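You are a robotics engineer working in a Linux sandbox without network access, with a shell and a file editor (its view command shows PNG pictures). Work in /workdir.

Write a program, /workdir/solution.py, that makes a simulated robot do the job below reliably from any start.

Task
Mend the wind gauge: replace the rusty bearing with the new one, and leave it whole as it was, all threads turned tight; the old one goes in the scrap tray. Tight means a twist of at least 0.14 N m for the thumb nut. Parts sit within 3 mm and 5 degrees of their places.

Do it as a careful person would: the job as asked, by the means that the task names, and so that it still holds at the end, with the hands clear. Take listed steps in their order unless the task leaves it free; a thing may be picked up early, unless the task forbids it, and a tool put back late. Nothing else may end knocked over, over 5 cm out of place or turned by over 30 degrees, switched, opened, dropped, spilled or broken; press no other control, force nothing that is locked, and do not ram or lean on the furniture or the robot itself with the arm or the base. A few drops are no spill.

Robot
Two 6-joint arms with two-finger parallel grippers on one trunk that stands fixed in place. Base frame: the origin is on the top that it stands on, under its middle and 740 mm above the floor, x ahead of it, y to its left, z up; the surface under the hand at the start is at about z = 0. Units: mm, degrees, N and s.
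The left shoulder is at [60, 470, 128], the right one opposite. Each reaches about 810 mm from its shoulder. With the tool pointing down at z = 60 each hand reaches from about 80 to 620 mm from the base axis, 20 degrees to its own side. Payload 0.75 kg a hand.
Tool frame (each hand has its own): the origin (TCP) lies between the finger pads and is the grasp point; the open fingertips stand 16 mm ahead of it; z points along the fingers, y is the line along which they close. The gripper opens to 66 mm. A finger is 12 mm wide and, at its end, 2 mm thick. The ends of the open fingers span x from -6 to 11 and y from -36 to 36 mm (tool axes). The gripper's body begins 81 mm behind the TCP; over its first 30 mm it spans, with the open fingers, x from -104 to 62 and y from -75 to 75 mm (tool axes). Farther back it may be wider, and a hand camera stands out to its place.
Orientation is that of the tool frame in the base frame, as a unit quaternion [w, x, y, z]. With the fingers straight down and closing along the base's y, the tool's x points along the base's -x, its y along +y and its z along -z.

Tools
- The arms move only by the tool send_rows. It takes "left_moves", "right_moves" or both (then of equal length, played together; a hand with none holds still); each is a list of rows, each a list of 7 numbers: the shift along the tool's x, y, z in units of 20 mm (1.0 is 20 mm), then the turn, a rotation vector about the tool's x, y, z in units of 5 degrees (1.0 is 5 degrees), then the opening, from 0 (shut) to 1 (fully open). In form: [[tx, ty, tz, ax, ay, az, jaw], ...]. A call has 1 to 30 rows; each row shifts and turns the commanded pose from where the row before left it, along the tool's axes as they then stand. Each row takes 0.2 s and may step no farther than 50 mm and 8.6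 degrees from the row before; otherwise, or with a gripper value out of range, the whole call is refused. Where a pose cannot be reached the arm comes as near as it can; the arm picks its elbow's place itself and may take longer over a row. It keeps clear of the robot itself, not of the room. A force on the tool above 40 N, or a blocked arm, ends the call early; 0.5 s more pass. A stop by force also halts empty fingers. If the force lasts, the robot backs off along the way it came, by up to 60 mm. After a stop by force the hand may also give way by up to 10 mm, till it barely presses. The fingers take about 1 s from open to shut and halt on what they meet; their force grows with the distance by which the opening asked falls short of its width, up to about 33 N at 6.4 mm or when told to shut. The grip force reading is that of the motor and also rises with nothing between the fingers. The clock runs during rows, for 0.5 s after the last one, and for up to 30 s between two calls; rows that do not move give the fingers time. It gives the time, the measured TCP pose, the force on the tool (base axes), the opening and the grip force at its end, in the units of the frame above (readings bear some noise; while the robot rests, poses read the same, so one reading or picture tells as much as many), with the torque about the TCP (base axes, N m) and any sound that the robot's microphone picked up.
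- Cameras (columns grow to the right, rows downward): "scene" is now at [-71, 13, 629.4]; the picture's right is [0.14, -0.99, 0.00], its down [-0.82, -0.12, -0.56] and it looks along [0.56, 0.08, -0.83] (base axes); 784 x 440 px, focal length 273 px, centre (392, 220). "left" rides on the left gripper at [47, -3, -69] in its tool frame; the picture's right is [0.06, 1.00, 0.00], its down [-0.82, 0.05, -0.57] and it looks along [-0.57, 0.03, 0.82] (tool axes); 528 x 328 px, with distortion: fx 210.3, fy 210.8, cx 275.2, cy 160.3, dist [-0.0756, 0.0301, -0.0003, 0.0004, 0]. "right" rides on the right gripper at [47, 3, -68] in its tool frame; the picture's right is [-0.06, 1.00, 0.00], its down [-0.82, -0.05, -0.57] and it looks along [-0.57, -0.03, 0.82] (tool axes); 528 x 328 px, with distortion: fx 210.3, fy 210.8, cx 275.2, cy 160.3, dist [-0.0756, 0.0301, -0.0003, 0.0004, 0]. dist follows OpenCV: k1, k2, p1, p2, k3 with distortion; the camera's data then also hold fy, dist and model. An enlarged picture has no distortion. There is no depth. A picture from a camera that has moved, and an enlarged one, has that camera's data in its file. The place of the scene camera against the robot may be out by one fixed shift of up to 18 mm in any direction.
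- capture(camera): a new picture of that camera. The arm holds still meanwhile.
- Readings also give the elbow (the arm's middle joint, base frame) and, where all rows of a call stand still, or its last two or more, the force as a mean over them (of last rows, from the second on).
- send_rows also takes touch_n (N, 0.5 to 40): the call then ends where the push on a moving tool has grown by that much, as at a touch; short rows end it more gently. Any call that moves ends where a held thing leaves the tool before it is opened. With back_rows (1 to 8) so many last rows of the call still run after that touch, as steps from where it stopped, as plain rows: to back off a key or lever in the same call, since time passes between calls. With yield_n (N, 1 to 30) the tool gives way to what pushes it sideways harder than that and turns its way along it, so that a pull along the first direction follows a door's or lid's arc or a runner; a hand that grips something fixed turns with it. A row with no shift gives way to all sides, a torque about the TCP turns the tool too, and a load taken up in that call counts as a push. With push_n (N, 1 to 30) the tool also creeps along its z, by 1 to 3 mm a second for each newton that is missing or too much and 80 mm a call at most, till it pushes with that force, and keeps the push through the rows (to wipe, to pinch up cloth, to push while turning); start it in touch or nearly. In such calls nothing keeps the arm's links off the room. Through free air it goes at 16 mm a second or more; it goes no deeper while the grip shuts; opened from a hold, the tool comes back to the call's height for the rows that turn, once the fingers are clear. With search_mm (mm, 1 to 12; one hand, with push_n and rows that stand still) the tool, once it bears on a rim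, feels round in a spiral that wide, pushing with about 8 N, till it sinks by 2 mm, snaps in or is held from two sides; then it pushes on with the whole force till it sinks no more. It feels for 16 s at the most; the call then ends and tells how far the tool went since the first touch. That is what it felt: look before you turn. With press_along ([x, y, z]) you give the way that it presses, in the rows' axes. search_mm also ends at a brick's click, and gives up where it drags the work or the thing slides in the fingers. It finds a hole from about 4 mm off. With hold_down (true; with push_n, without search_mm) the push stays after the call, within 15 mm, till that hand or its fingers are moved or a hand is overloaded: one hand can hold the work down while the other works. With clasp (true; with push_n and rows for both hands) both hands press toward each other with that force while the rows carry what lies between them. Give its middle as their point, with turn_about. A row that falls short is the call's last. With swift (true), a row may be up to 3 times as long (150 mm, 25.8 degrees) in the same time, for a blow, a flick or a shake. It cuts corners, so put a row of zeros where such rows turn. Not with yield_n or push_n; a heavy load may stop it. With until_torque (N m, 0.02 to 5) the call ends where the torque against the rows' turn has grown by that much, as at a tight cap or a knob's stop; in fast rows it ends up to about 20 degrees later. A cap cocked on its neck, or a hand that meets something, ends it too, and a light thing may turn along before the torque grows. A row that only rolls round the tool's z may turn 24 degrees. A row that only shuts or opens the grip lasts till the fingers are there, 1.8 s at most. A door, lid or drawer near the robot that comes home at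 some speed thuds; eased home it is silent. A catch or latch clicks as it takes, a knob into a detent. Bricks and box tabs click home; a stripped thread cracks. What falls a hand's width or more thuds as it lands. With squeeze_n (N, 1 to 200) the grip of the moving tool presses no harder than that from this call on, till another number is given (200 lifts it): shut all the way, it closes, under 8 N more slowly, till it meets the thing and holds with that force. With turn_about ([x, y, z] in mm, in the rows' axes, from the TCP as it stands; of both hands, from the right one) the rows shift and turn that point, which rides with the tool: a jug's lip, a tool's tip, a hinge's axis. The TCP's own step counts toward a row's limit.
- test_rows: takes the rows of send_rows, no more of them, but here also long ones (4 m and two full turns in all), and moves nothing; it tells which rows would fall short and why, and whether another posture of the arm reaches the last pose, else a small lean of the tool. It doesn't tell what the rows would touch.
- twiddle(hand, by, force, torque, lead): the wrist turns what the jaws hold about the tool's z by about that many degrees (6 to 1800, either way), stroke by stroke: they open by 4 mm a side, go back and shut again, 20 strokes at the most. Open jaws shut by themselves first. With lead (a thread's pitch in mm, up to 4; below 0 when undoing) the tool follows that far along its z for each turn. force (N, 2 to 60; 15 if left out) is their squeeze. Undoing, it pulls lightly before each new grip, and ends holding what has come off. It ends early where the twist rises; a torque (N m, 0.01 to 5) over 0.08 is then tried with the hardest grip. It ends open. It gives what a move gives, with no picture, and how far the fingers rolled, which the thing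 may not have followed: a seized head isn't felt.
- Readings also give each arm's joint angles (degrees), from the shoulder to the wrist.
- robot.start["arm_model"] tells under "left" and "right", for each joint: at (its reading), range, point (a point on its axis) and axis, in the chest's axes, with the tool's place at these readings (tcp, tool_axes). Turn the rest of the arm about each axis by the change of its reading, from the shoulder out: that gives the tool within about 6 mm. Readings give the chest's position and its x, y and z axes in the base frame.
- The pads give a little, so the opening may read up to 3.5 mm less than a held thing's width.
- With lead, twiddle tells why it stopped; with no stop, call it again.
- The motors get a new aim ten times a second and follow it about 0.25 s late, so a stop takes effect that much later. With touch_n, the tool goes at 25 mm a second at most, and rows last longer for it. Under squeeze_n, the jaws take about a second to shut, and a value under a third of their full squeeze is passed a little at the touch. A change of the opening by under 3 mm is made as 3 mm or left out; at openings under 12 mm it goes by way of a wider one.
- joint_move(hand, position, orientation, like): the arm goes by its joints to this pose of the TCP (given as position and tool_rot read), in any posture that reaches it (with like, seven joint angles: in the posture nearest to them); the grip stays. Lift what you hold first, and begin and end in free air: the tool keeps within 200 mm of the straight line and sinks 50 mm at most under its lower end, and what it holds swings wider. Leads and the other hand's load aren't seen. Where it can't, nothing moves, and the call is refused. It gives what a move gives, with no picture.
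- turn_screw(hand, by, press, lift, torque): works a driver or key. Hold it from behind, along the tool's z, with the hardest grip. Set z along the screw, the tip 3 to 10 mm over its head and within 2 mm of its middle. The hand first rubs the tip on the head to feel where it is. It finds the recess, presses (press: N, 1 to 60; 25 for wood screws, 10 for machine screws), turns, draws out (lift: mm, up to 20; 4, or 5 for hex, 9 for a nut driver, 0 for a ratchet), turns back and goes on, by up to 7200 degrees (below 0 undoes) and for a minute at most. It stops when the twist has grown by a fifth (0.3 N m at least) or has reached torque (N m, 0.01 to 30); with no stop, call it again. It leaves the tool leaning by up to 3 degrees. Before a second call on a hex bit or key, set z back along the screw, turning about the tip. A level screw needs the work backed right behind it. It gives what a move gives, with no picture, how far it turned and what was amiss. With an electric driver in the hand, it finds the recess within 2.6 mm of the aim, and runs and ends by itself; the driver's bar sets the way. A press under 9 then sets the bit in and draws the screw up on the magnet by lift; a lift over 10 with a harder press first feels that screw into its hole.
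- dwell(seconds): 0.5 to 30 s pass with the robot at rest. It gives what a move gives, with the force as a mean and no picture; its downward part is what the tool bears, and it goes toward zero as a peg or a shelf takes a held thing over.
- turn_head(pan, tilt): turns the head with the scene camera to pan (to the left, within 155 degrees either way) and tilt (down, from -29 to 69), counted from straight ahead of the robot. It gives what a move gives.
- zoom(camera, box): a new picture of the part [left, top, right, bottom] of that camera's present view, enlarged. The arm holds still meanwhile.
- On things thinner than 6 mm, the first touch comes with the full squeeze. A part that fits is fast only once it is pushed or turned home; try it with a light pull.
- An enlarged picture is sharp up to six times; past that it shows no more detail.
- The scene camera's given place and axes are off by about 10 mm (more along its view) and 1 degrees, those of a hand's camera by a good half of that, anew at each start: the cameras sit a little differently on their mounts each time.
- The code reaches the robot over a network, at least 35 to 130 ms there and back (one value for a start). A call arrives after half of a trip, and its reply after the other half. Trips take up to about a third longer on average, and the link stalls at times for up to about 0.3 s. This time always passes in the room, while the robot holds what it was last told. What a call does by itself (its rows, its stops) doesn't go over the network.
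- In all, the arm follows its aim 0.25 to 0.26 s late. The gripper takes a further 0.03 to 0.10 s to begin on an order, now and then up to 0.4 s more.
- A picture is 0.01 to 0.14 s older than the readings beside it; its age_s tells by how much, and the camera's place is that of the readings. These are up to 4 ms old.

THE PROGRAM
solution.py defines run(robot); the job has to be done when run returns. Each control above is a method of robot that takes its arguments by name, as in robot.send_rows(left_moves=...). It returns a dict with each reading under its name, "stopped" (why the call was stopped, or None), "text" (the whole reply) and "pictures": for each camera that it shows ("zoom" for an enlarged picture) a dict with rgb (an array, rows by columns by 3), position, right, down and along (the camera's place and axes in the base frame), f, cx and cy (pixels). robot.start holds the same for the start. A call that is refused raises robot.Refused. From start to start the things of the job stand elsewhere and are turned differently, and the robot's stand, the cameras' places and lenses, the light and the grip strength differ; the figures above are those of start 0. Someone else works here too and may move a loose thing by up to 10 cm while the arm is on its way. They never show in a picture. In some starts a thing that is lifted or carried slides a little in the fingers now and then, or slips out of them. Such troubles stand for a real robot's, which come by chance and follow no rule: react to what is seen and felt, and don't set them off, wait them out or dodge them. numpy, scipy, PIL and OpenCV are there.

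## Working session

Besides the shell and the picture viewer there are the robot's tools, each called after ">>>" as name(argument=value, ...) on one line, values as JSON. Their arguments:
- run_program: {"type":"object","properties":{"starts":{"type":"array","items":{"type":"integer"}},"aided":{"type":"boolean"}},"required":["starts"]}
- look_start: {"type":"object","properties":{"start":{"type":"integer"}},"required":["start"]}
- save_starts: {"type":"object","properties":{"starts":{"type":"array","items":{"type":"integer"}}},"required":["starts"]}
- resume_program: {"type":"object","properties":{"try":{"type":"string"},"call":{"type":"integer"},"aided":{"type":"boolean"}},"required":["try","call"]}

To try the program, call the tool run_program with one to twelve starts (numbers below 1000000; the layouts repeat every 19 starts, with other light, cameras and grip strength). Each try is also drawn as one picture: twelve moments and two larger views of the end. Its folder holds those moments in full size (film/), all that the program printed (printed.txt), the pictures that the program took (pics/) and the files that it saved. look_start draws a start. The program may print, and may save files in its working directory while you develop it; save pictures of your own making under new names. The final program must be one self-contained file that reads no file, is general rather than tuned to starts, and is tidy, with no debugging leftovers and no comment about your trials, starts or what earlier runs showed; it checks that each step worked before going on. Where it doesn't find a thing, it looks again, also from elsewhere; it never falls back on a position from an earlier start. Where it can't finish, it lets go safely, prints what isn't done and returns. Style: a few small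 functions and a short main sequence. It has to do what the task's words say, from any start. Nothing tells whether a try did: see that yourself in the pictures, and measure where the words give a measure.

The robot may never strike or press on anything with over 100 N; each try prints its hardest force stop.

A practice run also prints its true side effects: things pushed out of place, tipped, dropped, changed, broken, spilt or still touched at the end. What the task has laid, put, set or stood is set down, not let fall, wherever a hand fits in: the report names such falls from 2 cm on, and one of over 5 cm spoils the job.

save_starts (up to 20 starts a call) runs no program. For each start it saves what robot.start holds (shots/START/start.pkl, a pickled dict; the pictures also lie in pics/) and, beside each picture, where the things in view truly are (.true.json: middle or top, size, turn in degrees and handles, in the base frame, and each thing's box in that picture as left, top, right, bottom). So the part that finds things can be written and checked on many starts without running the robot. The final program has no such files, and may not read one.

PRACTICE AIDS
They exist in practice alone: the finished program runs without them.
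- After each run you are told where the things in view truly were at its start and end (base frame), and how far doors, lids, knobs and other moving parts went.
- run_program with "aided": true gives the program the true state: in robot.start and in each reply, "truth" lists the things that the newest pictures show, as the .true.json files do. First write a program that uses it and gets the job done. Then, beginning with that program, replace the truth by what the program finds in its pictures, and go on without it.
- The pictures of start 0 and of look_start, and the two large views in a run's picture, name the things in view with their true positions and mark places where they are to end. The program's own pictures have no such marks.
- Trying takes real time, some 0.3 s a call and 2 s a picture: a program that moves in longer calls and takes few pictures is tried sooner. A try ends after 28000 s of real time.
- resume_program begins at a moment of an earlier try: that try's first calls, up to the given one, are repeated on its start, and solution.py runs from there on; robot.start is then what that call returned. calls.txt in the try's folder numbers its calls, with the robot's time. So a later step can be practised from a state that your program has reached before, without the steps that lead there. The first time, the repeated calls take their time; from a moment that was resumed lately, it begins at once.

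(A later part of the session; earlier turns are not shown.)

```bash
cd /workdir && sed -n 136,212p runs/037_start8016/log.txt | cut -c1-220
```

```text
[238s c131] ==== hood aside
[238s c133] plan left tilt 20 [291.17 105.62 166.  ] -> [140. 150.   0.] shunned 0 rest 0->0 cpu 0.6
[238s c133] > reach_for left hood
[242s c134]   move l [-40.8 301.3 230.   -8.9  -0.2  -0.5] miss [ 0.19  0.53 -1.31] 0.3deg F [-1.3 -0.2 -5.4] o66.0 
[244s c135]   move l [-57.7 430.2 230.   27.7  20.    0. ] miss [-0.11  0.25 -2.03] 0.5deg F [-4.2  7.7 -4.8] o66.0 
[245s c136]   move l [-57.7 430.2 211.1  27.7  20.    0. ] miss [1.25 0.05 0.73] 0.3deg F [ 1.9 -0.2  4.9] o66.0 
[245s c137]   fit35 blue+white+steel+rust+orange+b q=0.83 c=0.79 d=[-0.53 -0.24  0.7   0.08  0.06 -0.03] |z|=0.4
[245s c138]   fit36 yellow q=0.89 c=0.89 d=[ 0.19 -0.14  0.26 -0.   -0.   -0.  ] |z|=0.5
[249s c139]   move l [-57.7 430.5 186.4  27.7  20.    0. ] miss [-0.8   0.47  0.25] 0.5deg F [1.4 0.7 4.1] o66.0 
[249s c139] > grasp left hood
[250s c140] > lift left
[252s c141]   move l [-57.8 430.  230.   28.2  20.1  -0.2] miss [-0.14 -0.38 -1.95] 0.3deg F [ 0.1 -0.3 -5.3] o41.2 
[252s c142]   fit37 yellow q=0.86 c=0.87 d=[ 0.02  0.1   0.3  -0.03  0.11 -0.  ] |z|=0.3
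[252s c142] hold True [ 0.83 -0.37  0.05  0.17 -0.02 -0.45] o 41.2 truth ([275.0, 109.0, 216.0], -90.0, 0)
[252s c142] > set_down left 
[252s c142] > hover left  
[256s c144]   move l [-75.7 327.8 230.  -33.8  20.1  -0.2] miss [-0.99 -0.26 -1.05] 0.6deg F [ 2.6 -5.9  1.1] o41.2 
[258s c145]   ! send_rows stopped in row 9 (left hand): the force on the tool passed its limit at 40 N (the readings are from after the stop); the commanded pose is now the measured one ['stops so far: 1, the hardest at 
[258s c145]   move l [-75.7 327.8  50.  -33.8  20.1  -0.2] miss [ -7.98 -13.58  28.19] 6.6deg F [-2.   0.4 -0.7] o41.2 STOPPED
[258s c145] PRINT Starting over: the left arm was stopped.
[258s c145] > recover hood 
[258s c145] > free_hand left
[260s c146]   ! send_rows None ['stops so far: 1, the hardest at 40 N']
[261s c147]   ! send_rows None ['stops so far: 1, the hardest at 40 N']
[261s c147]   move l [-77.6 339.3  86.3 -37.2  24.    3.7] miss [ 1.66 -0.84 -1.1 ] 0.6deg F [ 0.2 -0.1 -6.5] o41.2 
[261s c147] > lift left
[264s c148]   ! send_rows None ['stops so far: 1, the hardest at 40 N']
[264s c148]   move l [-77.4 340.4 230.  -37.1  23.5   3.6] miss [ 2.64 -0.22 -3.65] 1.1deg F [ 1.7 -0.6 -6.3] o41.2 
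[264s c149]   fit38 yellow q=0.95 c=0.55 d=[-0.05  0.03 -0.03  0.01 -0.01 -0.  ] |z|=0.0
[264s c149] hold True [ 0.78 -0.34  0.02  0.18 -0.02 -0.45] o 41.2 truth ([122.0, 141.0, 214.0], -173.0, 4)
[264s c150] > set_down left 
[264s c150] > hover left  
[267s c152]   ! send_rows None ['stops so far: 1, the hardest at 40 N']
[267s c152]   move l [-76.6 481.2 230.  -52.9  20.1  -0.2] miss [ 2.88  1.08 -1.87] 0.2deg F [-5.3 10.1 -4.1] o41.2 
[270s c153]   ! send_rows None ['stops so far: 1, the hardest at 40 N']
[270s c153]   move l [-76.6 481.2  50.1 -52.9  20.1  -0.2] miss [-1.49 -0.38 -2.13] 0.3deg F [ 0.6 -1.8  3.7] o41.2 
[270s c154]   fit39 yellow q=0.93 c=0.60 d=[ 0.08 -0.01 -0.07  0.03 -0.03  0.  ] |z|=0.1
[270s c154] hold True [ 0.85 -0.35 -0.05  0.21 -0.06 -0.45] o 41.2 truth ([154.0, 6.0, 37.0], 170.0, 0)
[271s c155]   ! send_rows None ['stops so far: 1, the hardest at 40 N']
[271s c155]   move l [-76.6 481.2  30.2 -52.9  20.1  -0.2] miss [-0.    0.14  0.34] 0.3deg F [-0.5 -1.7  3.3] o41.2 
[271s c155] > lower left 
[272s c156]   ! send_rows None ['stops so far: 1, the hardest at 40 N']
[272s c156]   move l [-76.6 481.2  17.7 -52.9  20.1  -0.2] miss [-0.58  0.06  1.75] 0.2deg F [ 0.2 -1.8  5.2] o41.2 
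[274s c157]   ! send_rows None ['stops so far: 1, the hardest at 40 N']
[274s c157]   move l [-76.6 481.2  13.7 -52.9  20.1  -0.2] miss [-0.09 -1.07  5.6 ] 0.5deg F [-1.4  0.3 11. ] o41.1 
[274s c157] > let_go left 
[275s c158]   ! send_rows None ['stops so far: 1, the hardest at 40 N']
[276s c159]   ! send_rows None ['stops so far: 1, the hardest at 40 N']
[276s c159]   move l [-76.9 479.3  57.5 -52.4  20.3  -1. ] miss [ 1.89 -0.56 -1.16] 0.6deg F [ 0.6  0.9 -6.4] o54.1 
[276s c160]   fit40 yellow q=0.89 c=0.71 d=[ 1.09  0.51 -0.95 -0.    0.   -0.  ] |z|=0.6
[279s c161]   ! send_rows None ['stops so far: 1, the hardest at 40 N']
[279s c161]   move l [-76.7 480.3 230.  -52.6  19.8  -0.6] miss [ 1.86 -0.18  0.65] 0.4deg F [-0.8  1.9 -5.3] o54.1 
[286s c162]   ! send_rows None ['stops so far: 1, the hardest at 40 N']
[289s c163]   ! send_rows None ['stops so far: 1, the hardest at 40 N']
[289s c163] > free_hand right
[289s c163] > locate hood 
[289s c165]   fit41 yellow q=0.93 c=0.84 d=[-5.45 -1.38  1.76 -0.   -0.    0.  ] |z|=1.3
[289s c165]   fit42 yellow q=0.20 c=0.84 d=[ 0.43 -1.5  -7.55 -7.26  0.    0.  ] |z|=1.4
[289s c165]   fit43 yellow q=0.22 c=0.87 d=[ 0.57  7.23 -9.01  1.77 -0.   -0.  ] |z|=1.9
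[289s c165]   fit44 yellow q=0.30 c=0.62 d=[ 0.38  9.79 12.32 -3.6   0.   -0.  ] |z|=2.6
[289s c165]   fit45 yellow q=0.23 c=0.86 d=[ 1.    8.55 12.17 -1.16  0.   -0.  ] |z|=2.5
[289s c165]   fit46 yellow q=0.17 c=0.83 d=[ 0.3   0.54  6.9  -4.78  0.    0.  ] |z|=1.2
[289s c165]   fit47 yellow q=0.22 c=0.87 d=[ 0.8  -4.48 11.04 21.67  0.   -0.  ] |z|=2.3
[289s c165]   fit48 yellow q=0.20 c=0.91 d=[ 0.68 -7.6   7.9  63.85  0.    0.  ] |z|=3.7
[289s c165]   fit49 yellow q=0.22 c=0.84 d=[ 0.52 -8.61 -7.12  1.01  0.    0.  ] |z|=1.9
[289s c165]   fit50 yellow q=0.62 c=0.85 d=[ 2.92 -1.33 -1.98  0.55  0.    1.44] |z|=0.7
[289s c165]   fit51 yellow q=0.74 c=0.72 d=[ 4.52  5.75 -2.51 10.52 -0.   27.42] |z|=2.0
[289s c165]   fit52 yellow q=0.50 c=0.82 d=[ 0.2   8.01  0.06  7.77 -0.   20.25] |z|=1.7
[289s c165]   fit53 yellow q=0.46 c=0.84 d=[ -4.2    5.42   1.55  -4.45  -0.   -11.6 ] |z|=1.3
[289s c165]   fit54 yellow q=0.47 c=0.79 d=[-6.61  1.43  3.22  1.18 -0.    3.07] |z|=1.3
[289s c165]   fit55 yellow q=0.38 c=0.82 d=[-5.85 -3.74  2.6  -1.34 -0.   -3.5 ] |z|=1.3
[289s c165]   fit56 yellow q=0.51 c=0.77 d=[ -2.32  -7.81   0.97  -5.68   0.   -14.79] |z|=1.6
[289s c165]   fit57 yellow q=0.73 c=0.67 d=[  2.77  -7.57  -1.79  -9.21  -0.   -23.99] |z|=1.9
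[289s c165]   fit58 yellow q=0.85 c=0.75 d=[ 6.19 -1.36  2.23 -0.   -0.   -0.  ] |z|=1.5
[289s c165] > locate tray
[289s c167]   fit59 red q=0.57 c=0.77 d=[-2.6  14.57 -2.41  0.   -0.   10.49] |z|=3.0
[289s c167] done hood [168.55  -1.38   1.76] 0.0 truth ([155.0, 5.0, 8.0], 170.0, 0)
```

```bash
cd /workdir && sed -n 1,520p dev/main.py
```

```text
"""Mend the wind gauge: strip the mast, swap the bearing, build the gauge up again.

The motors' readings are some millimetres and degrees off, so each hand takes its true
pose from its camera, by fitting the outlines of the gauge and its parts to the picture.
Lengths are in mm, poses are 4 x 4 matrices in the base frame.
"""
import copy

import cv2
import numpy as np
from numpy.linalg import inv, norm
from scipy.spatial import cKDTree
from scipy.spatial.transform import Rotation


class Trouble(Exception):
    """A step did not work."""


def need(condition, trouble):
    if not condition:
        raise Trouble(trouble)


# ---------------------------------------------------------------- geometry

def pose(p=(0, 0, 0), R=np.eye(3)):
    T = np.eye(4)
    T[:3, :3], T[:3, 3] = R, p
    return T


def rotation(vector):
    return cv2.Rodrigues(np.array(vector, float))[0]


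def turn(axis, degrees):
    return pose(R=rotation(np.radians(degrees) * np.eye(3)["xyz".index(axis)]))


def up(height):
    return pose((0, 0, height))


def apply(T, points):
    return np.asarray(points, float) @ T[:3, :3].T + T[:3, 3]


def nudge(T, twist):
    """T shifted and turned by a twist in its own axes."""
    return T @ pose(twist[:3], rotation(twist[3:]))


def twist_between(A, B):
    D = inv(A) @ B
    return np.r_[D[:3, 3], Rotation.from_matrix(D[:3, :3]).as_rotvec()]


def wrap(degrees, period=360):
    return (degrees + period / 2) % period - period / 2


def heading(vector):
    return np.degrees(np.arctan2(vector[1], vector[0]))


def lean(T):
    """The angle between a pose's z and the upright."""
    return np.degrees(np.arccos(np.clip(T[2, 2], -1, 1)))


def upright(T):
    return pose(T[:3, 3]) @ turn("z", heading(T[:2, 1]) - 90)


def apart(A, B, lever):
    """How far two poses differ, their turn counted at a lever."""
    return norm(twist_between(A, B) * np.repeat([1, lever], 3))


# ---------------------------------------------------------------- shapes

class Solid:
    """A solid of revolution about its frame's z, from an (r, z) profile."""

    def __init__(self, colour, profile, frame=np.eye(4)):
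        self.colour, self.profile, self.frame = colour, np.array(profile, float), frame
        self.low = self.profile.min(0) - 1
        cells = np.rint((self.profile - self.low) * 5).astype(np.int32)
        grid = cv2.fillPoly(np.zeros(cells.max(0)[::-1] + 6, np.uint8), [cells], 1)
        self.grid = cv2.erode(grid, np.ones((3, 3), np.uint8)) > 0

    def in_profile(self, across, z):
        rows, columns = (np.rint((v - low) * 5).astype(int) for v, low in zip((z, across), self.low[::-1]))
        return self.grid[np.clip(rows, 0, len(self.grid) - 1), np.clip(columns, 0, self.grid.shape[1] - 1)]

    def contains(self, P):
        return self.in_profile(np.hypot(P[..., 0], P[..., 1]), P[..., 2])

    def outline(self, eye, step):
        """Points and directions on the rims, and on the flanks as seen from the eye."""
        pieces = []
        for (r, z), (r1, z1) in zip(self.profile, np.roll(self.profile, -1, 0)):
            if r > 0:
                pieces.append(circle(up(z), r, step))
            if z1 - z > 1 and r + r1 > 0:
                graze = (r + (r1 - r) / (z1 - z) * (eye[2] - z)) / (norm(eye[:2]) + 1e-6)
                for side in (1, -1) if abs(graze) < 1 else ():
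                    t = np.arctan2(eye[1], eye[0]) + side * np.arccos(graze)
                    pieces.append(line((r * np.cos(t), r * np.sin(t), z), (r1 * np.cos(t), r1 * np.sin(t), z1), step))
        return np.vstack(pieces)

    def skin(self, count):
        """Points spread over the surface."""
        rng = np.random.default_rng(0)
        a, b = self.profile, np.roll(self.profile, -1, 0)
        area = norm(b - a, axis=1) * (a[:, 0] + b[:, 0])
        i = rng.choice(len(a), count, p=area / area.sum())
        r, z = (a[i] + (b - a)[i] * rng.uniform(0.1, 0.9, (count, 1))).T
        t = rng.uniform(0, 2 * np.pi, count)
        return np.c_[r * np.cos(t), r * np.sin(t), z]


class Cup(Solid):
    """A half ball, open toward its frame's -z."""

    def __init__(self, colour, radius, frame):
        arc = np.radians(np.arange(0, 91, 10))
        super().__init__(colour, np.vstack([(0, 0), radius * np.c_[np.cos(arc), np.sin(arc)]]), frame)
        self.radius = radius

    def outline(self, eye, step):
        sine = min(self.radius / norm(eye), 1)
        toward = turn("z", heading(eye)) @ turn("y", heading((eye[2], norm(eye[:2]))))
        dome = circle(toward @ up(self.radius * sine), self.radius * np.sqrt(1 - sine ** 2), step)
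        return np.vstack([circle(np.eye(4), self.radius, step), dome[dome[:, 2] > 0]])


class Slab(Solid):
    """A flat piece: an (x, z) profile with a thickness along y."""

    def __init__(self, colour, profile, thickness, frame=np.eye(4)):
        super().__init__(colour, profile, frame)
        self.half = thickness / 2

    def contains(self, P):
        return self.in_profile(P[..., 0], P[..., 2]) & (np.abs(P[..., 1]) < self.half - 0.2)

    def outline(self, eye, step):
        corners = [*self.profile, self.profile[0]]
        return np.vstack([Wire([(x, y, z) for x, z in corners]).outline(eye, step) for y in (-self.half, self.half)])

    def skin(self, count):
        rng = np.random.default_rng(0)
        x, z = rng.uniform(self.profile.min(0), self.profile.max(0), (5 * count, 2)).T
        return np.c_[x, rng.choice([-self.half, self.half], 5 * count), z][self.in_profile(x, z)][:count]


class Wire:
    """The edges of a thin or dark thing, as a chain of corners."""
    colour, frame = None, np.eye(4)

    def __init__(self, corners):
        self.corners = np.array(corners, float)

    def contains(self, P):
        return np.zeros(P.shape[:-1], bool)

    def outline(self, eye, step):
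        return np.vstack([line(a, b, step) for a, b in zip(self.corners, self.corners[1:])])

    def skin(self, count):
        return self.outline(None, 1500 / count)[:, :3]


def line(a, b, step):
    a, b = np.array(a), np.array(b)
    count = max(2, int(1.5 * norm(b - a) / step))
    k = (np.arange(count)[:, None] + 0.5) / count
    return np.c_[a + k * (b - a), np.tile((b - a) / norm(b - a), (count, 1))]


def circle(T, radius, step):
    t = np.linspace(0, 2 * np.pi, int(np.clip(6.3 * radius / step, 12, 120)), endpoint=False)
    return np.c_[apply(T, radius * np.c_[np.cos(t), np.sin(t), 0 * t]), np.c_[-np.sin(t), np.cos(t)] @ T[:3, :2].T]


def placed(shapes, T):
    """Copies of the shapes, moved by T."""
    shapes = [copy.copy(shape) for shape in shapes]
    for shape in shapes:
        shape.frame = T @ shape.frame
    return shapes


def cloud(shapes, T, count=200):
    return np.vstack([apply(T @ shape.frame, shape.skin(count)) for shape in shapes])


def ring(colour, radius, height):
    return Solid(colour, [(BORE + 1, 0), (radius - 1, 0), (radius, 1), (radius, height - 1),
                          (radius - 1, height), (BORE + 1, height), (BORE, height - 1), (BORE, 1)])


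def bar(colour, start, end, bottom, top, thickness, frame=np.eye(4)):
    return Slab(colour, [(start, bottom), (end, bottom), (end, top), (start, top)], thickness, frame)


def rotor_arm(angle):
    return [Cup("black", 20.9, turn("z", angle) @ pose((66.7, 2.3, 20.2)) @ turn("x", -90)),
            bar("black", 15, 47, 15.4, 22, 4.4, turn("z", angle) @ pose((0, 5.2, 0)))]


def fingers(gap):
    edge = np.array([(12.5, 12.6, -9), (7.6, 1.55, 16), (7.6, 0, 16), (-2.6, 0, 16), (-10.9, 2.2, -9)])
    return [Wire((edge + [0, gap / 2, 0]) * [1, side, 1]) for side in (1, -1)]


def in_fingers(P, gap):
    x, y, back = P[..., 0], np.abs(P[..., 1]) - gap / 2, 17 - P[..., 2]
    return (back > 0) & (y > -0.7) & (y < 2.5 + 0.5 * back) & (x > -3.5 - 0.35 * back) & (x < 8.5 + 0.25 * back)


class Part:
    """A thing of the job. Its frame has the origin under its middle and z along its bore.

    seat is its height on the mast; width, grip (a height), tilts and yaws say how the fingers may take it;
    rests are the angles at which it can lie tipped over; after period degrees it looks the same, unless it is round.
    Where bars stand out along its y, they lie between these two heights, and slope by droop when it is on its side.
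    """

    def __init__(self, name, shapes, seat=0, width=0, grip=0, tilts=(), rests=(0,), period=None,
                 yaws=range(0, 360, 10), bars=None, droop=0):
        self.name, self.shapes, self.seat, self.period = name, shapes, seat, period
        self.width, self.grip, self.tilts, self.yaws, self.bars = width, grip, tilts, yaws, bars
        self.rests = {rest: self.lying(rest, droop) if rest else np.eye(4) for rest in rests}
        self.pose, self.berth, self.heading = None, None, 0

    def lying(self, rest, droop):
        """Its pose on the table, tipped over about its y."""
        (r, z), sine, cosine = self.shapes[0].profile.T, np.sin(np.radians(rest)), np.cos(np.radians(rest))
        origin = (-sine * z.mean(), 0, (r * abs(sine) - z * cosine).max())
        return pose(origin) @ turn("y", rest) @ turn("z", droop * sine)

    def rest(self, T):
        """By how much the part is tipped over once it has come to rest from T."""
        return max(self.rests, key=lambda rest: self.rests[rest][2, :3] @ T[2, :3])

    def tumbled(self):
        """The ways in which it may lie, seen at one heading."""
        return [turn("z", angle) @ way for rest, way in self.rests.items()
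                for angle in range(0, 360 if rest % 180 and not self.period else 1, 45)]


BORE, SHOULDER, THREAD_TOP, MAST_TOP = 5.4, 184, 192, 196


def make_parts():
    base = [Solid("blue", [(0, 0), (80, 0), (80, 6), (76, 10), (69.4, 10), (69.4, 9), (24, 9), (24, 10),
                           (14, 23.5), (14, 60), (0, 60)]),
            Solid("white", [(24, 9), (69.4, 9), (69.4, 10), (24, 10)]),
            Solid("steel", [(0, 60), (5, 60), (5, 183), (3.9, 184.1), (3.9, 194.8), (2.8, MAST_TOP), (0, MAST_TOP)])]
    seal = Solid("seal", [(8.6, 13), (15, 13), (15, 14.05), (8.6, 14.05)])
    vane = [ring("orange", 16, 24), bar("orange", 15, 68, 6.5, 15, 7.3), bar("orange", -70, -15, 6.5, 15, 7.3),
            Solid("brass", [(0, 68.3), (8.9, 68.3), (8.9, 79.7), (0.5, 105.5), (0, 105.5)], up(11) @ turn("y", 90)),
            Slab("orange", [(-52.5, 15), (-85.5, 45.8), (-117.6, 45.8), (-104, 3), (-60, 3)], 2.8)]
    rotor = [ring("black", 16, 24)] + rotor_arm(0) + rotor_arm(120) + rotor_arm(240)
    hood = Solid("yellow", [(BORE, 0), (22, 0), (22, 10), (BORE + 1, 16), (BORE, 15)])
    nut = Solid("red", [(5.2, 0), (9, 0), (9, 6), (12.6, 6), (13.6, 7), (13.6, 16), (12.6, 17),
                        (5.2, 17), (4.2, 16), (4.2, 1)])
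    tray = [bar("red", -62, 62, -47, 47, 4, up(2) @ turn("x", 90))]
    tray += [bar("red", -half, half, 0, 30, 3, turn("z", angle) @ pose((0, out, 0)))
             for angle, half, out in ((0, 65, 48.5), (90, 50, 63.5), (180, 65, 48.5), (270, 50, 63.5))]
    return [Part("base", base),
            Part("tray", tray, period=180),
            Part("new bearing", [ring("steel", 17.5, 14), seal], 60, 35, 3, (30, 35, 40), (0, 90)),
            Part("rusty bearing", [ring("rust", 17.5, 14)], 60, 35, 3, (30, 35, 40), (0, 90)),
            Part("vane", placed(vane, turn("z", 90)), 74, 32, 6, (30, 35, 40), (0, 90, -90), 360,
                 bars=(5.5, 17), droop=7.5),
            Part("spacer", [ring("white", 11, 32)], 98, 22, 14, (15, 25, 35), (0, 90)),
            Part("bush", [ring("brass", 15, 12)], 130, 30, 2.5, (15, 25, 35), (0, 90)),
            Part("rotor", rotor, 142, 32, 4, (20, 10), period=120, yaws=(12, 132, 252)),
            Part("hood", [hood], 166, 44, 2.5, (10, 20, 30), (0, 90, 159, 180)),
            Part("nut", [nut], 184, 28, 3, (0,), (0, 52.5, 90, 180))]


# ---------------------------------------------------------------- seeing

# Mean and deviation of log(R/G), log(B/G) and log brightness, against the table's grey.
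COLOURS = {
    "blue": ((-0.32, 0.22, -0.38), (0.15, 0.13, 0.45)),
    "seal": ((-0.38, 0.43, -0.3), (0.17, 0.15, 0.45)),
    "white": ((0.03, -0.04, 0.4), (0.08, 0.1, 0.19)),
    "rust": ((0.44, -0.18, -0.65), (0.17, 0.15, 0.45)),
    "orange": ((0.63, -0.62, -0.3), (0.17, 0.3, 0.5)),
    "brass": ((0.22, -0.72, -0.5), (0.13, 0.35, 0.5)),
    "yellow": ((0.22, -1.25, -0.25), (0.1, 0.35, 0.5)),
    "red": ((1.08, -0.14, -0.57), (0.27, 0.17, 0.5)),
    "black": ((0.02, 0.02, -0.95), (0.12, 0.15, 0.3)),
}
RAY_STEPS = np.cumsum(np.minimum(0.5 * 1.13 ** np.arange(60), 4))


class View:
    """A picture without distortion, with its camera's pose and what may stand in the way."""

    def __init__(self, picture, camera, blockers=(), tool=None, gap=0):
        self.rgb, self.f = picture["rgb"], picture["f"]
        self.centre = np.array([picture["cx"], picture["cy"]]) - 0.5
        self.size = np.array(self.rgb.shape[1::-1])
        self.camera, self.blockers, self.tool, self.gap = camera, list(blockers), tool, gap
        self.image = cv2.GaussianBlur(self.rgb.astype(np.float32), (0, 0), 0.7)
        log = np.log(self.image + 10)
        tint = np.dstack([log[..., 0] - log[..., 1], log[..., 2] - log[..., 1], log.mean(2)])
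        grey = (np.abs(tint - np.float32([0.1, -0.06, 4.7])) < np.float32([0.15, 0.15, 0.5])).all(2)
        self.tint = tint - (np.median(tint[grey], 0) if grey.mean() > 0.03 else np.float32([0.1, -0.06, 4.8]))

    def project(self, P):
        """Pixels of points given in the camera's frame."""
        return self.centre + self.f * P[..., :2] / np.maximum(P[..., 2:], 1)

    def at(self, image, places):
        """The values of an image of this view at a grid of places in the base frame."""
        return sample(image, self.project(apply(inv(self.camera), places)))[..., 0]

    def likeness(self, colour):
        mean, deviation = np.float32(COLOURS[colour])
        return 1 / (1 + ((((self.tint - mean) / deviation) ** 2).sum(2) / 4) ** 2)

    def visible(self, P, own):
        pixels = self.project(P)
        seen = (P[:, 2] > 5) & (pixels > 4).all(1) & (pixels < self.size - 5).all(1)
        distance = norm(P[seen], axis=1)[:, None]
        rays = (P[seen] / distance)[:, None]
        way = rays * np.maximum(distance - RAY_STEPS, 15)[..., None]
        hidden = np.zeros(len(rays), bool)
        if self.tool is not None:
            close = rays * np.minimum(np.arange(20, 110, 2), distance - 0.5)[..., None]
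            hidden, way = in_fingers(apply(inv(self.tool), close), self.gap).any(1), np.hstack([way, close[:, ::2]])
        for shape, T in own + [(s, inv(self.camera) @ T) for shapes, T in self.blockers for s in shapes]:
            hidden |= shape.contains(apply(inv(T @ shape.frame), way)).any(1)
        seen[seen] = ~hidden
        return seen

    def edges(self, shapes, T, spacing):
        """Visible outline points of shapes at T in the camera's frame, and their normals in the picture."""
        found = []
        for shape in shapes:
            F = T @ shape.frame
            outline = shape.outline(inv(F)[:3, 3], spacing * norm(F[:3, 3]) / self.f)
            found.append(np.c_[apply(F, outline[:, :3]), outline[:, 3:] @ F[:3, :3].T])
        found = np.vstack(found)
        P, D = np.hsplit(found[self.visible(found[:, :3], [(s, T) for s in shapes])], 2)
        tangents = self.project(P + 0.01 * D) - self.project(P)
        return P, tangents[:, ::-1] * [1, -1] / (norm(tangents, axis=1, keepdims=True) + 1e-12)

    def patches(self, shapes, T):
        """Visible surface points of the coloured shapes, and their colours."""
        shapes_with_colour = [s for s in shapes if s.colour in COLOURS]
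        P = np.vstack([np.zeros((0, 3))] + [apply(T @ s.frame, s.skin(120)) for s in shapes_with_colour])
        colours = np.repeat([s.colour for s in shapes_with_colour], 120)
        seen = self.visible(P, [(s, T) for s in shapes])
        return P[seen], colours[seen]

    def nearest_edges(self, P, normals, sigma):
        """For each outline point, the way to the picture's edge along its normal, and how clear that is."""
        s = np.arange(-np.ceil(2.5 * sigma + 2), np.ceil(2.5 * sigma + 2) + 0.1, 0.5)
        across = self.project(P)[:, None] + s[:, None] * normals[:, None]
        colour = sum(sample(self.image, across + k * (normals[:, None, ::-1] * [1, -1])) for k in range(-2, 3)) / 5
        slope = norm(colour[:, 2:] - colour[:, :-2], axis=2)
        before, here, after = slope[:, :-2], slope[:, 1:-1], slope[:, 2:]
        clear = (here >= before) * (here > after) * here ** 2 / (here ** 2 + 25)
        best = np.arange(len(P)), np.argmax(clear * np.exp(-0.5 * (s[2:-2] / sigma) ** 2), 1)
        offset = 0.25 * (before - after)[best] / np.minimum((before - 2 * here + after)[best], -1e-6)
        return s[2:-2][best[1]] + np.clip(offset, -0.25, 0.25), clear[best]


def sample(image, pixels):
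    values = cv2.remap(image, pixels.astype(np.float32), None, cv2.INTER_LINEAR)
    return values.reshape(*pixels.shape[:2], -1)


def search(view, shapes, T, S):
    """Coarse search for the z that lays the shapes, at T nudged by S z, on their edges and colours."""
    rng = np.random.default_rng(0)
    P, normals = view.edges(shapes, T, 7)
    patches, colours = view.patches(shapes, T)
    if len(P) < 12:
        return np.zeros(S.shape[1])
    gx, gy = (cv2.Sobel(view.image, -1, *order) / 8 for order in ((1, 0), (0, 1)))
    grain = np.dstack([(gx * gx - gy * gy).sum(2), 2 * (gx * gy).sum(2)])
    grain /= norm(grain, axis=2, keepdims=True) + 25
    wanted = np.c_[normals[:, 0] ** 2 - normals[:, 1] ** 2, 2 * normals[:, 0] * normals[:, 1]]
    maps = {colour: view.likeness(colour) for colour in set(colours)}
    local = apply(inv(T), np.vstack([P, patches]))
    mean, cov = np.zeros(S.shape[1]), np.eye(S.shape[1])
    for _ in range(8):
        Z = rng.multivariate_normal(mean, cov, 700)
        twists = Z @ S.T
        moved = local @ Rotation.from_rotvec(twists[:, 3:]).as_matrix().transpose(0, 2, 1) + twists[:, None, :3]
        pixels = view.project(apply(T, moved))
        blur = np.clip(0.25 * np.median(pixels.std(0)), 1, 6)
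        found = sample(cv2.GaussianBlur(grain, (0, 0), blur), pixels[:, :len(P)])
        score = (found * wanted).sum(2).mean(1) * blur ** 0.5
        for colour, likeness in maps.items():
            spots = pixels[:, len(P):][:, colours == colour]
            score += sample(cv2.GaussianBlur(likeness, (0, 0), blur), spots).sum((1, 2)) / len(patches)
        best = Z[np.argsort(0.005 * (Z ** 2).sum(1) - score)[:50]]
        mean, cov = best.mean(0), 0.85 * np.cov(best.T) + 0.15 * cov
    return mean


class Fit:
    """The shapes fitted to a view, from the pose T in the camera's frame and a twist S z with z about 1."""

    def __init__(self, view, shapes, T, S):
        z = search(view, shapes, T, S)
        z = z + search(view, shapes, nudge(T, S @ z), 0.25 * S) * 0.25
        self.quality = self.colour = self.evidence = 0
        for sigma in (3, 2, 1.5, 1, 1):
            self.pose = nudge(T, S @ z)
            P, normals = view.edges(shapes, self.pose, 4)
            if len(P) < 12:
                return
            miss, clear = view.nearest_edges(P, normals, sigma)
            slopes = view.f * np.c_[normals, -(normals * P[:, :2]).sum(1) / P[:, 2]] / P[:, 2:] @ self.pose[:3, :3]
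            J = np.c_[slopes, np.cross(apply(inv(self.pose), P), slopes)] @ S
            trust = clear * min(1, 60 / len(P)) / ((0.5 * sigma) ** 2 + (0.2 * view.f / P[:, 2]) ** 2)
            step = np.zeros(len(z))
            for _ in range(6):
                weighted = J.T * trust / (1 + (2 * (miss - J @ step) / sigma) ** 2) ** 2
                self.cov = inv(weighted @ J + np.eye(len(z)))
                step = self.cov @ (weighted @ miss - z)
            z = z + step
        self.z, self.pose = z, nudge(T, S @ z)
        self.quality = np.mean(clear * (np.abs(miss - J @ step) < np.maximum(1.2, 0.3 * view.f / P[:, 2])))
        self.evidence = len(P) * (self.quality - 0.4)
        patches, colours = view.patches(shapes, self.pose)
        self.colour = sum(sample(view.likeness(c), view.project(patches[colours == c])[None]).sum()
                          for c in set(colours)) / len(colours) if len(colours) else 1

    def good(self, quality=0.4):
        return self.quality > quality and self.colour > (0.05 if self.quality > 0.65 else 0.2)


def grid(xs, ys):
    return np.stack(np.meshgrid(xs, ys, [0.0]), -1)[:, :, 0]


def likely_poses(view, shapes, ways, places, known=()):
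    """Where on a grid of places the shapes, in one of these ways, stand out by their colours from the known bodies."""
    middle, scores, weight = places.mean((0, 1)), [], np.ones(view.size[::-1], np.float32)
    for points in known:
        pixels = np.clip(view.project(apply(inv(view.camera), points)), -5000, 5000)
        cv2.fillConvexPoly(weight, cv2.convexHull(pixels.astype(np.int32)), 0.25)
    weight = cv2.erode(weight, np.ones((5, 5)))
    maps = {shape.colour: weight * view.likeness(shape.colour) for shape in shapes if shape.colour in COLOURS}
    for way in ways:
        P, colours = view.patches(shapes, inv(view.camera) @ pose(middle) @ way)
        spots = list(zip(apply(view.camera, P) - middle, colours))[::len(P) // 60 + 1]
        score = sum((view.at(maps[colour], places + spot) / len(spots) for spot, colour in spots), 0 * places[..., 0])
        scores.append(score - 0.7 * cv2.GaussianBlur(score, (0, 0), 5))
    best, which = np.max(scores, 0), np.argmax(scores, 0)
    peaks = zip(*np.nonzero((best == cv2.dilate(best, np.ones((7, 7)))) & (best > 0.04)))
    return [pose(places[peak]) @ ways[which[peak]] for peak in sorted(peaks, key=lambda peak: -best[peak])]


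def find_leaflet(view):
    """Points on the standing leaflet, from the line where its white face meets the table, or None."""
    places = grid(np.arange(100, 720, 3), np.arange(-520, 780, 3))
    white = cv2.morphologyEx(np.uint8(view.at(view.tint[..., 2], places) > 0.27), cv2.MORPH_CLOSE, np.ones((3, 3)))
    patches = cv2.findContours(white, cv2.RETR_EXTERNAL, cv2.CHAIN_APPROX_SIMPLE)[0]
    if not patches:
        return None
    columns, rows = cv2.approxPolyDP(cv2.convexHull(max(patches, key=cv2.contourArea)), 3, True)[:, 0].T
    corners = places[rows, columns]
    eye = view.camera[:3, 3]
    a, b = max(zip(corners, np.roll(corners, -1, 0)),
               key=lambda ends: np.cross(np.subtract(*ends), eye - ends[0])[2] / norm(ends[0] + ends[1]))
    if norm(b - a) < 200:
        return None
    half = max(420 - norm(a - b) / 2, 210) + 20
    u, v = grid(np.linspace(-half, half, 30), np.arange(-8, 201, 8)).reshape(-1, 3).T[:2]
    return apply(pose((a + b) / 2) @ turn("z", heading(a - b)), np.c_[u, -v, 287 - 2.76 * np.abs(v - 96)])


def camera_pose(picture):
    axes = np.array([picture["right"], picture["down"], picture["along"]]).T
    return pose(picture["position"], Rotation.from_matrix(axes).as_matrix())


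def enlarge(robot, name, lens, camera, points, margin):
    """An enlarged picture of the points, with a margin round them."""
    P = apply(inv(camera), points)
    size = np.array(lens["rgb"].shape[1::-1])
    pixels = np.clip([lens["cx"], lens["cy"]] + lens["f"] * P[:, :2] / np.maximum(P[:, 2:], 10), 0, size)
    pad = max(lens["f"] * margin / np.maximum(P[:, 2], 30).min(), size[1] / 16)
    box = np.r_[np.maximum(pixels.min(0) - pad, 0), np.minimum(pixels.max(0) + pad, size)]
    return robot.zoom(camera=name, box=[int(v) for v in box])["pictures"]["zoom"]


class Head:
    """The scene camera, turned to the bench, and the correction of its pose."""

    def __init__(self, robot, pan, tilt):
        robot.turn_head(pan=pan, tilt=tilt)
        self.robot, self.lens = robot, robot.capture(camera="scene")["pictures"]["scene"]
        self.camera = camera_pose(self.lens)

    def look(self, points, margin, blockers=()):
        return View(enlarge(self.robot, "scene", self.lens, self.camera, points, margin), self.camera, blockers)


# ---------------------------------------------------------------- arms

UPPER_ARM, FOREARM, HAND = np.array([59.55, 0, 300]), 300, 199.75
JOINT_RANGE = np.array([(-75.5, 75.5), (-100, 67), (6, 172), (-165, 165), (10, 122), (-165, 165)])
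# Deviations of an arm's error, which holds the offsets of its joints, of its stand and of its camera's mount.
FIRST_DOUBT = np.r_[1, 1, 1.5, 2.5, 2.5, 2.5, 15, 15, 2, 4, 4, 7, np.radians([0.6] * 3)]
DRIFT = np.r_[0.05, 0.1, 0.1, 0.1, 0.1, 0.1, 0.6, 0.6, 0.6, np.zeros(6)]
```

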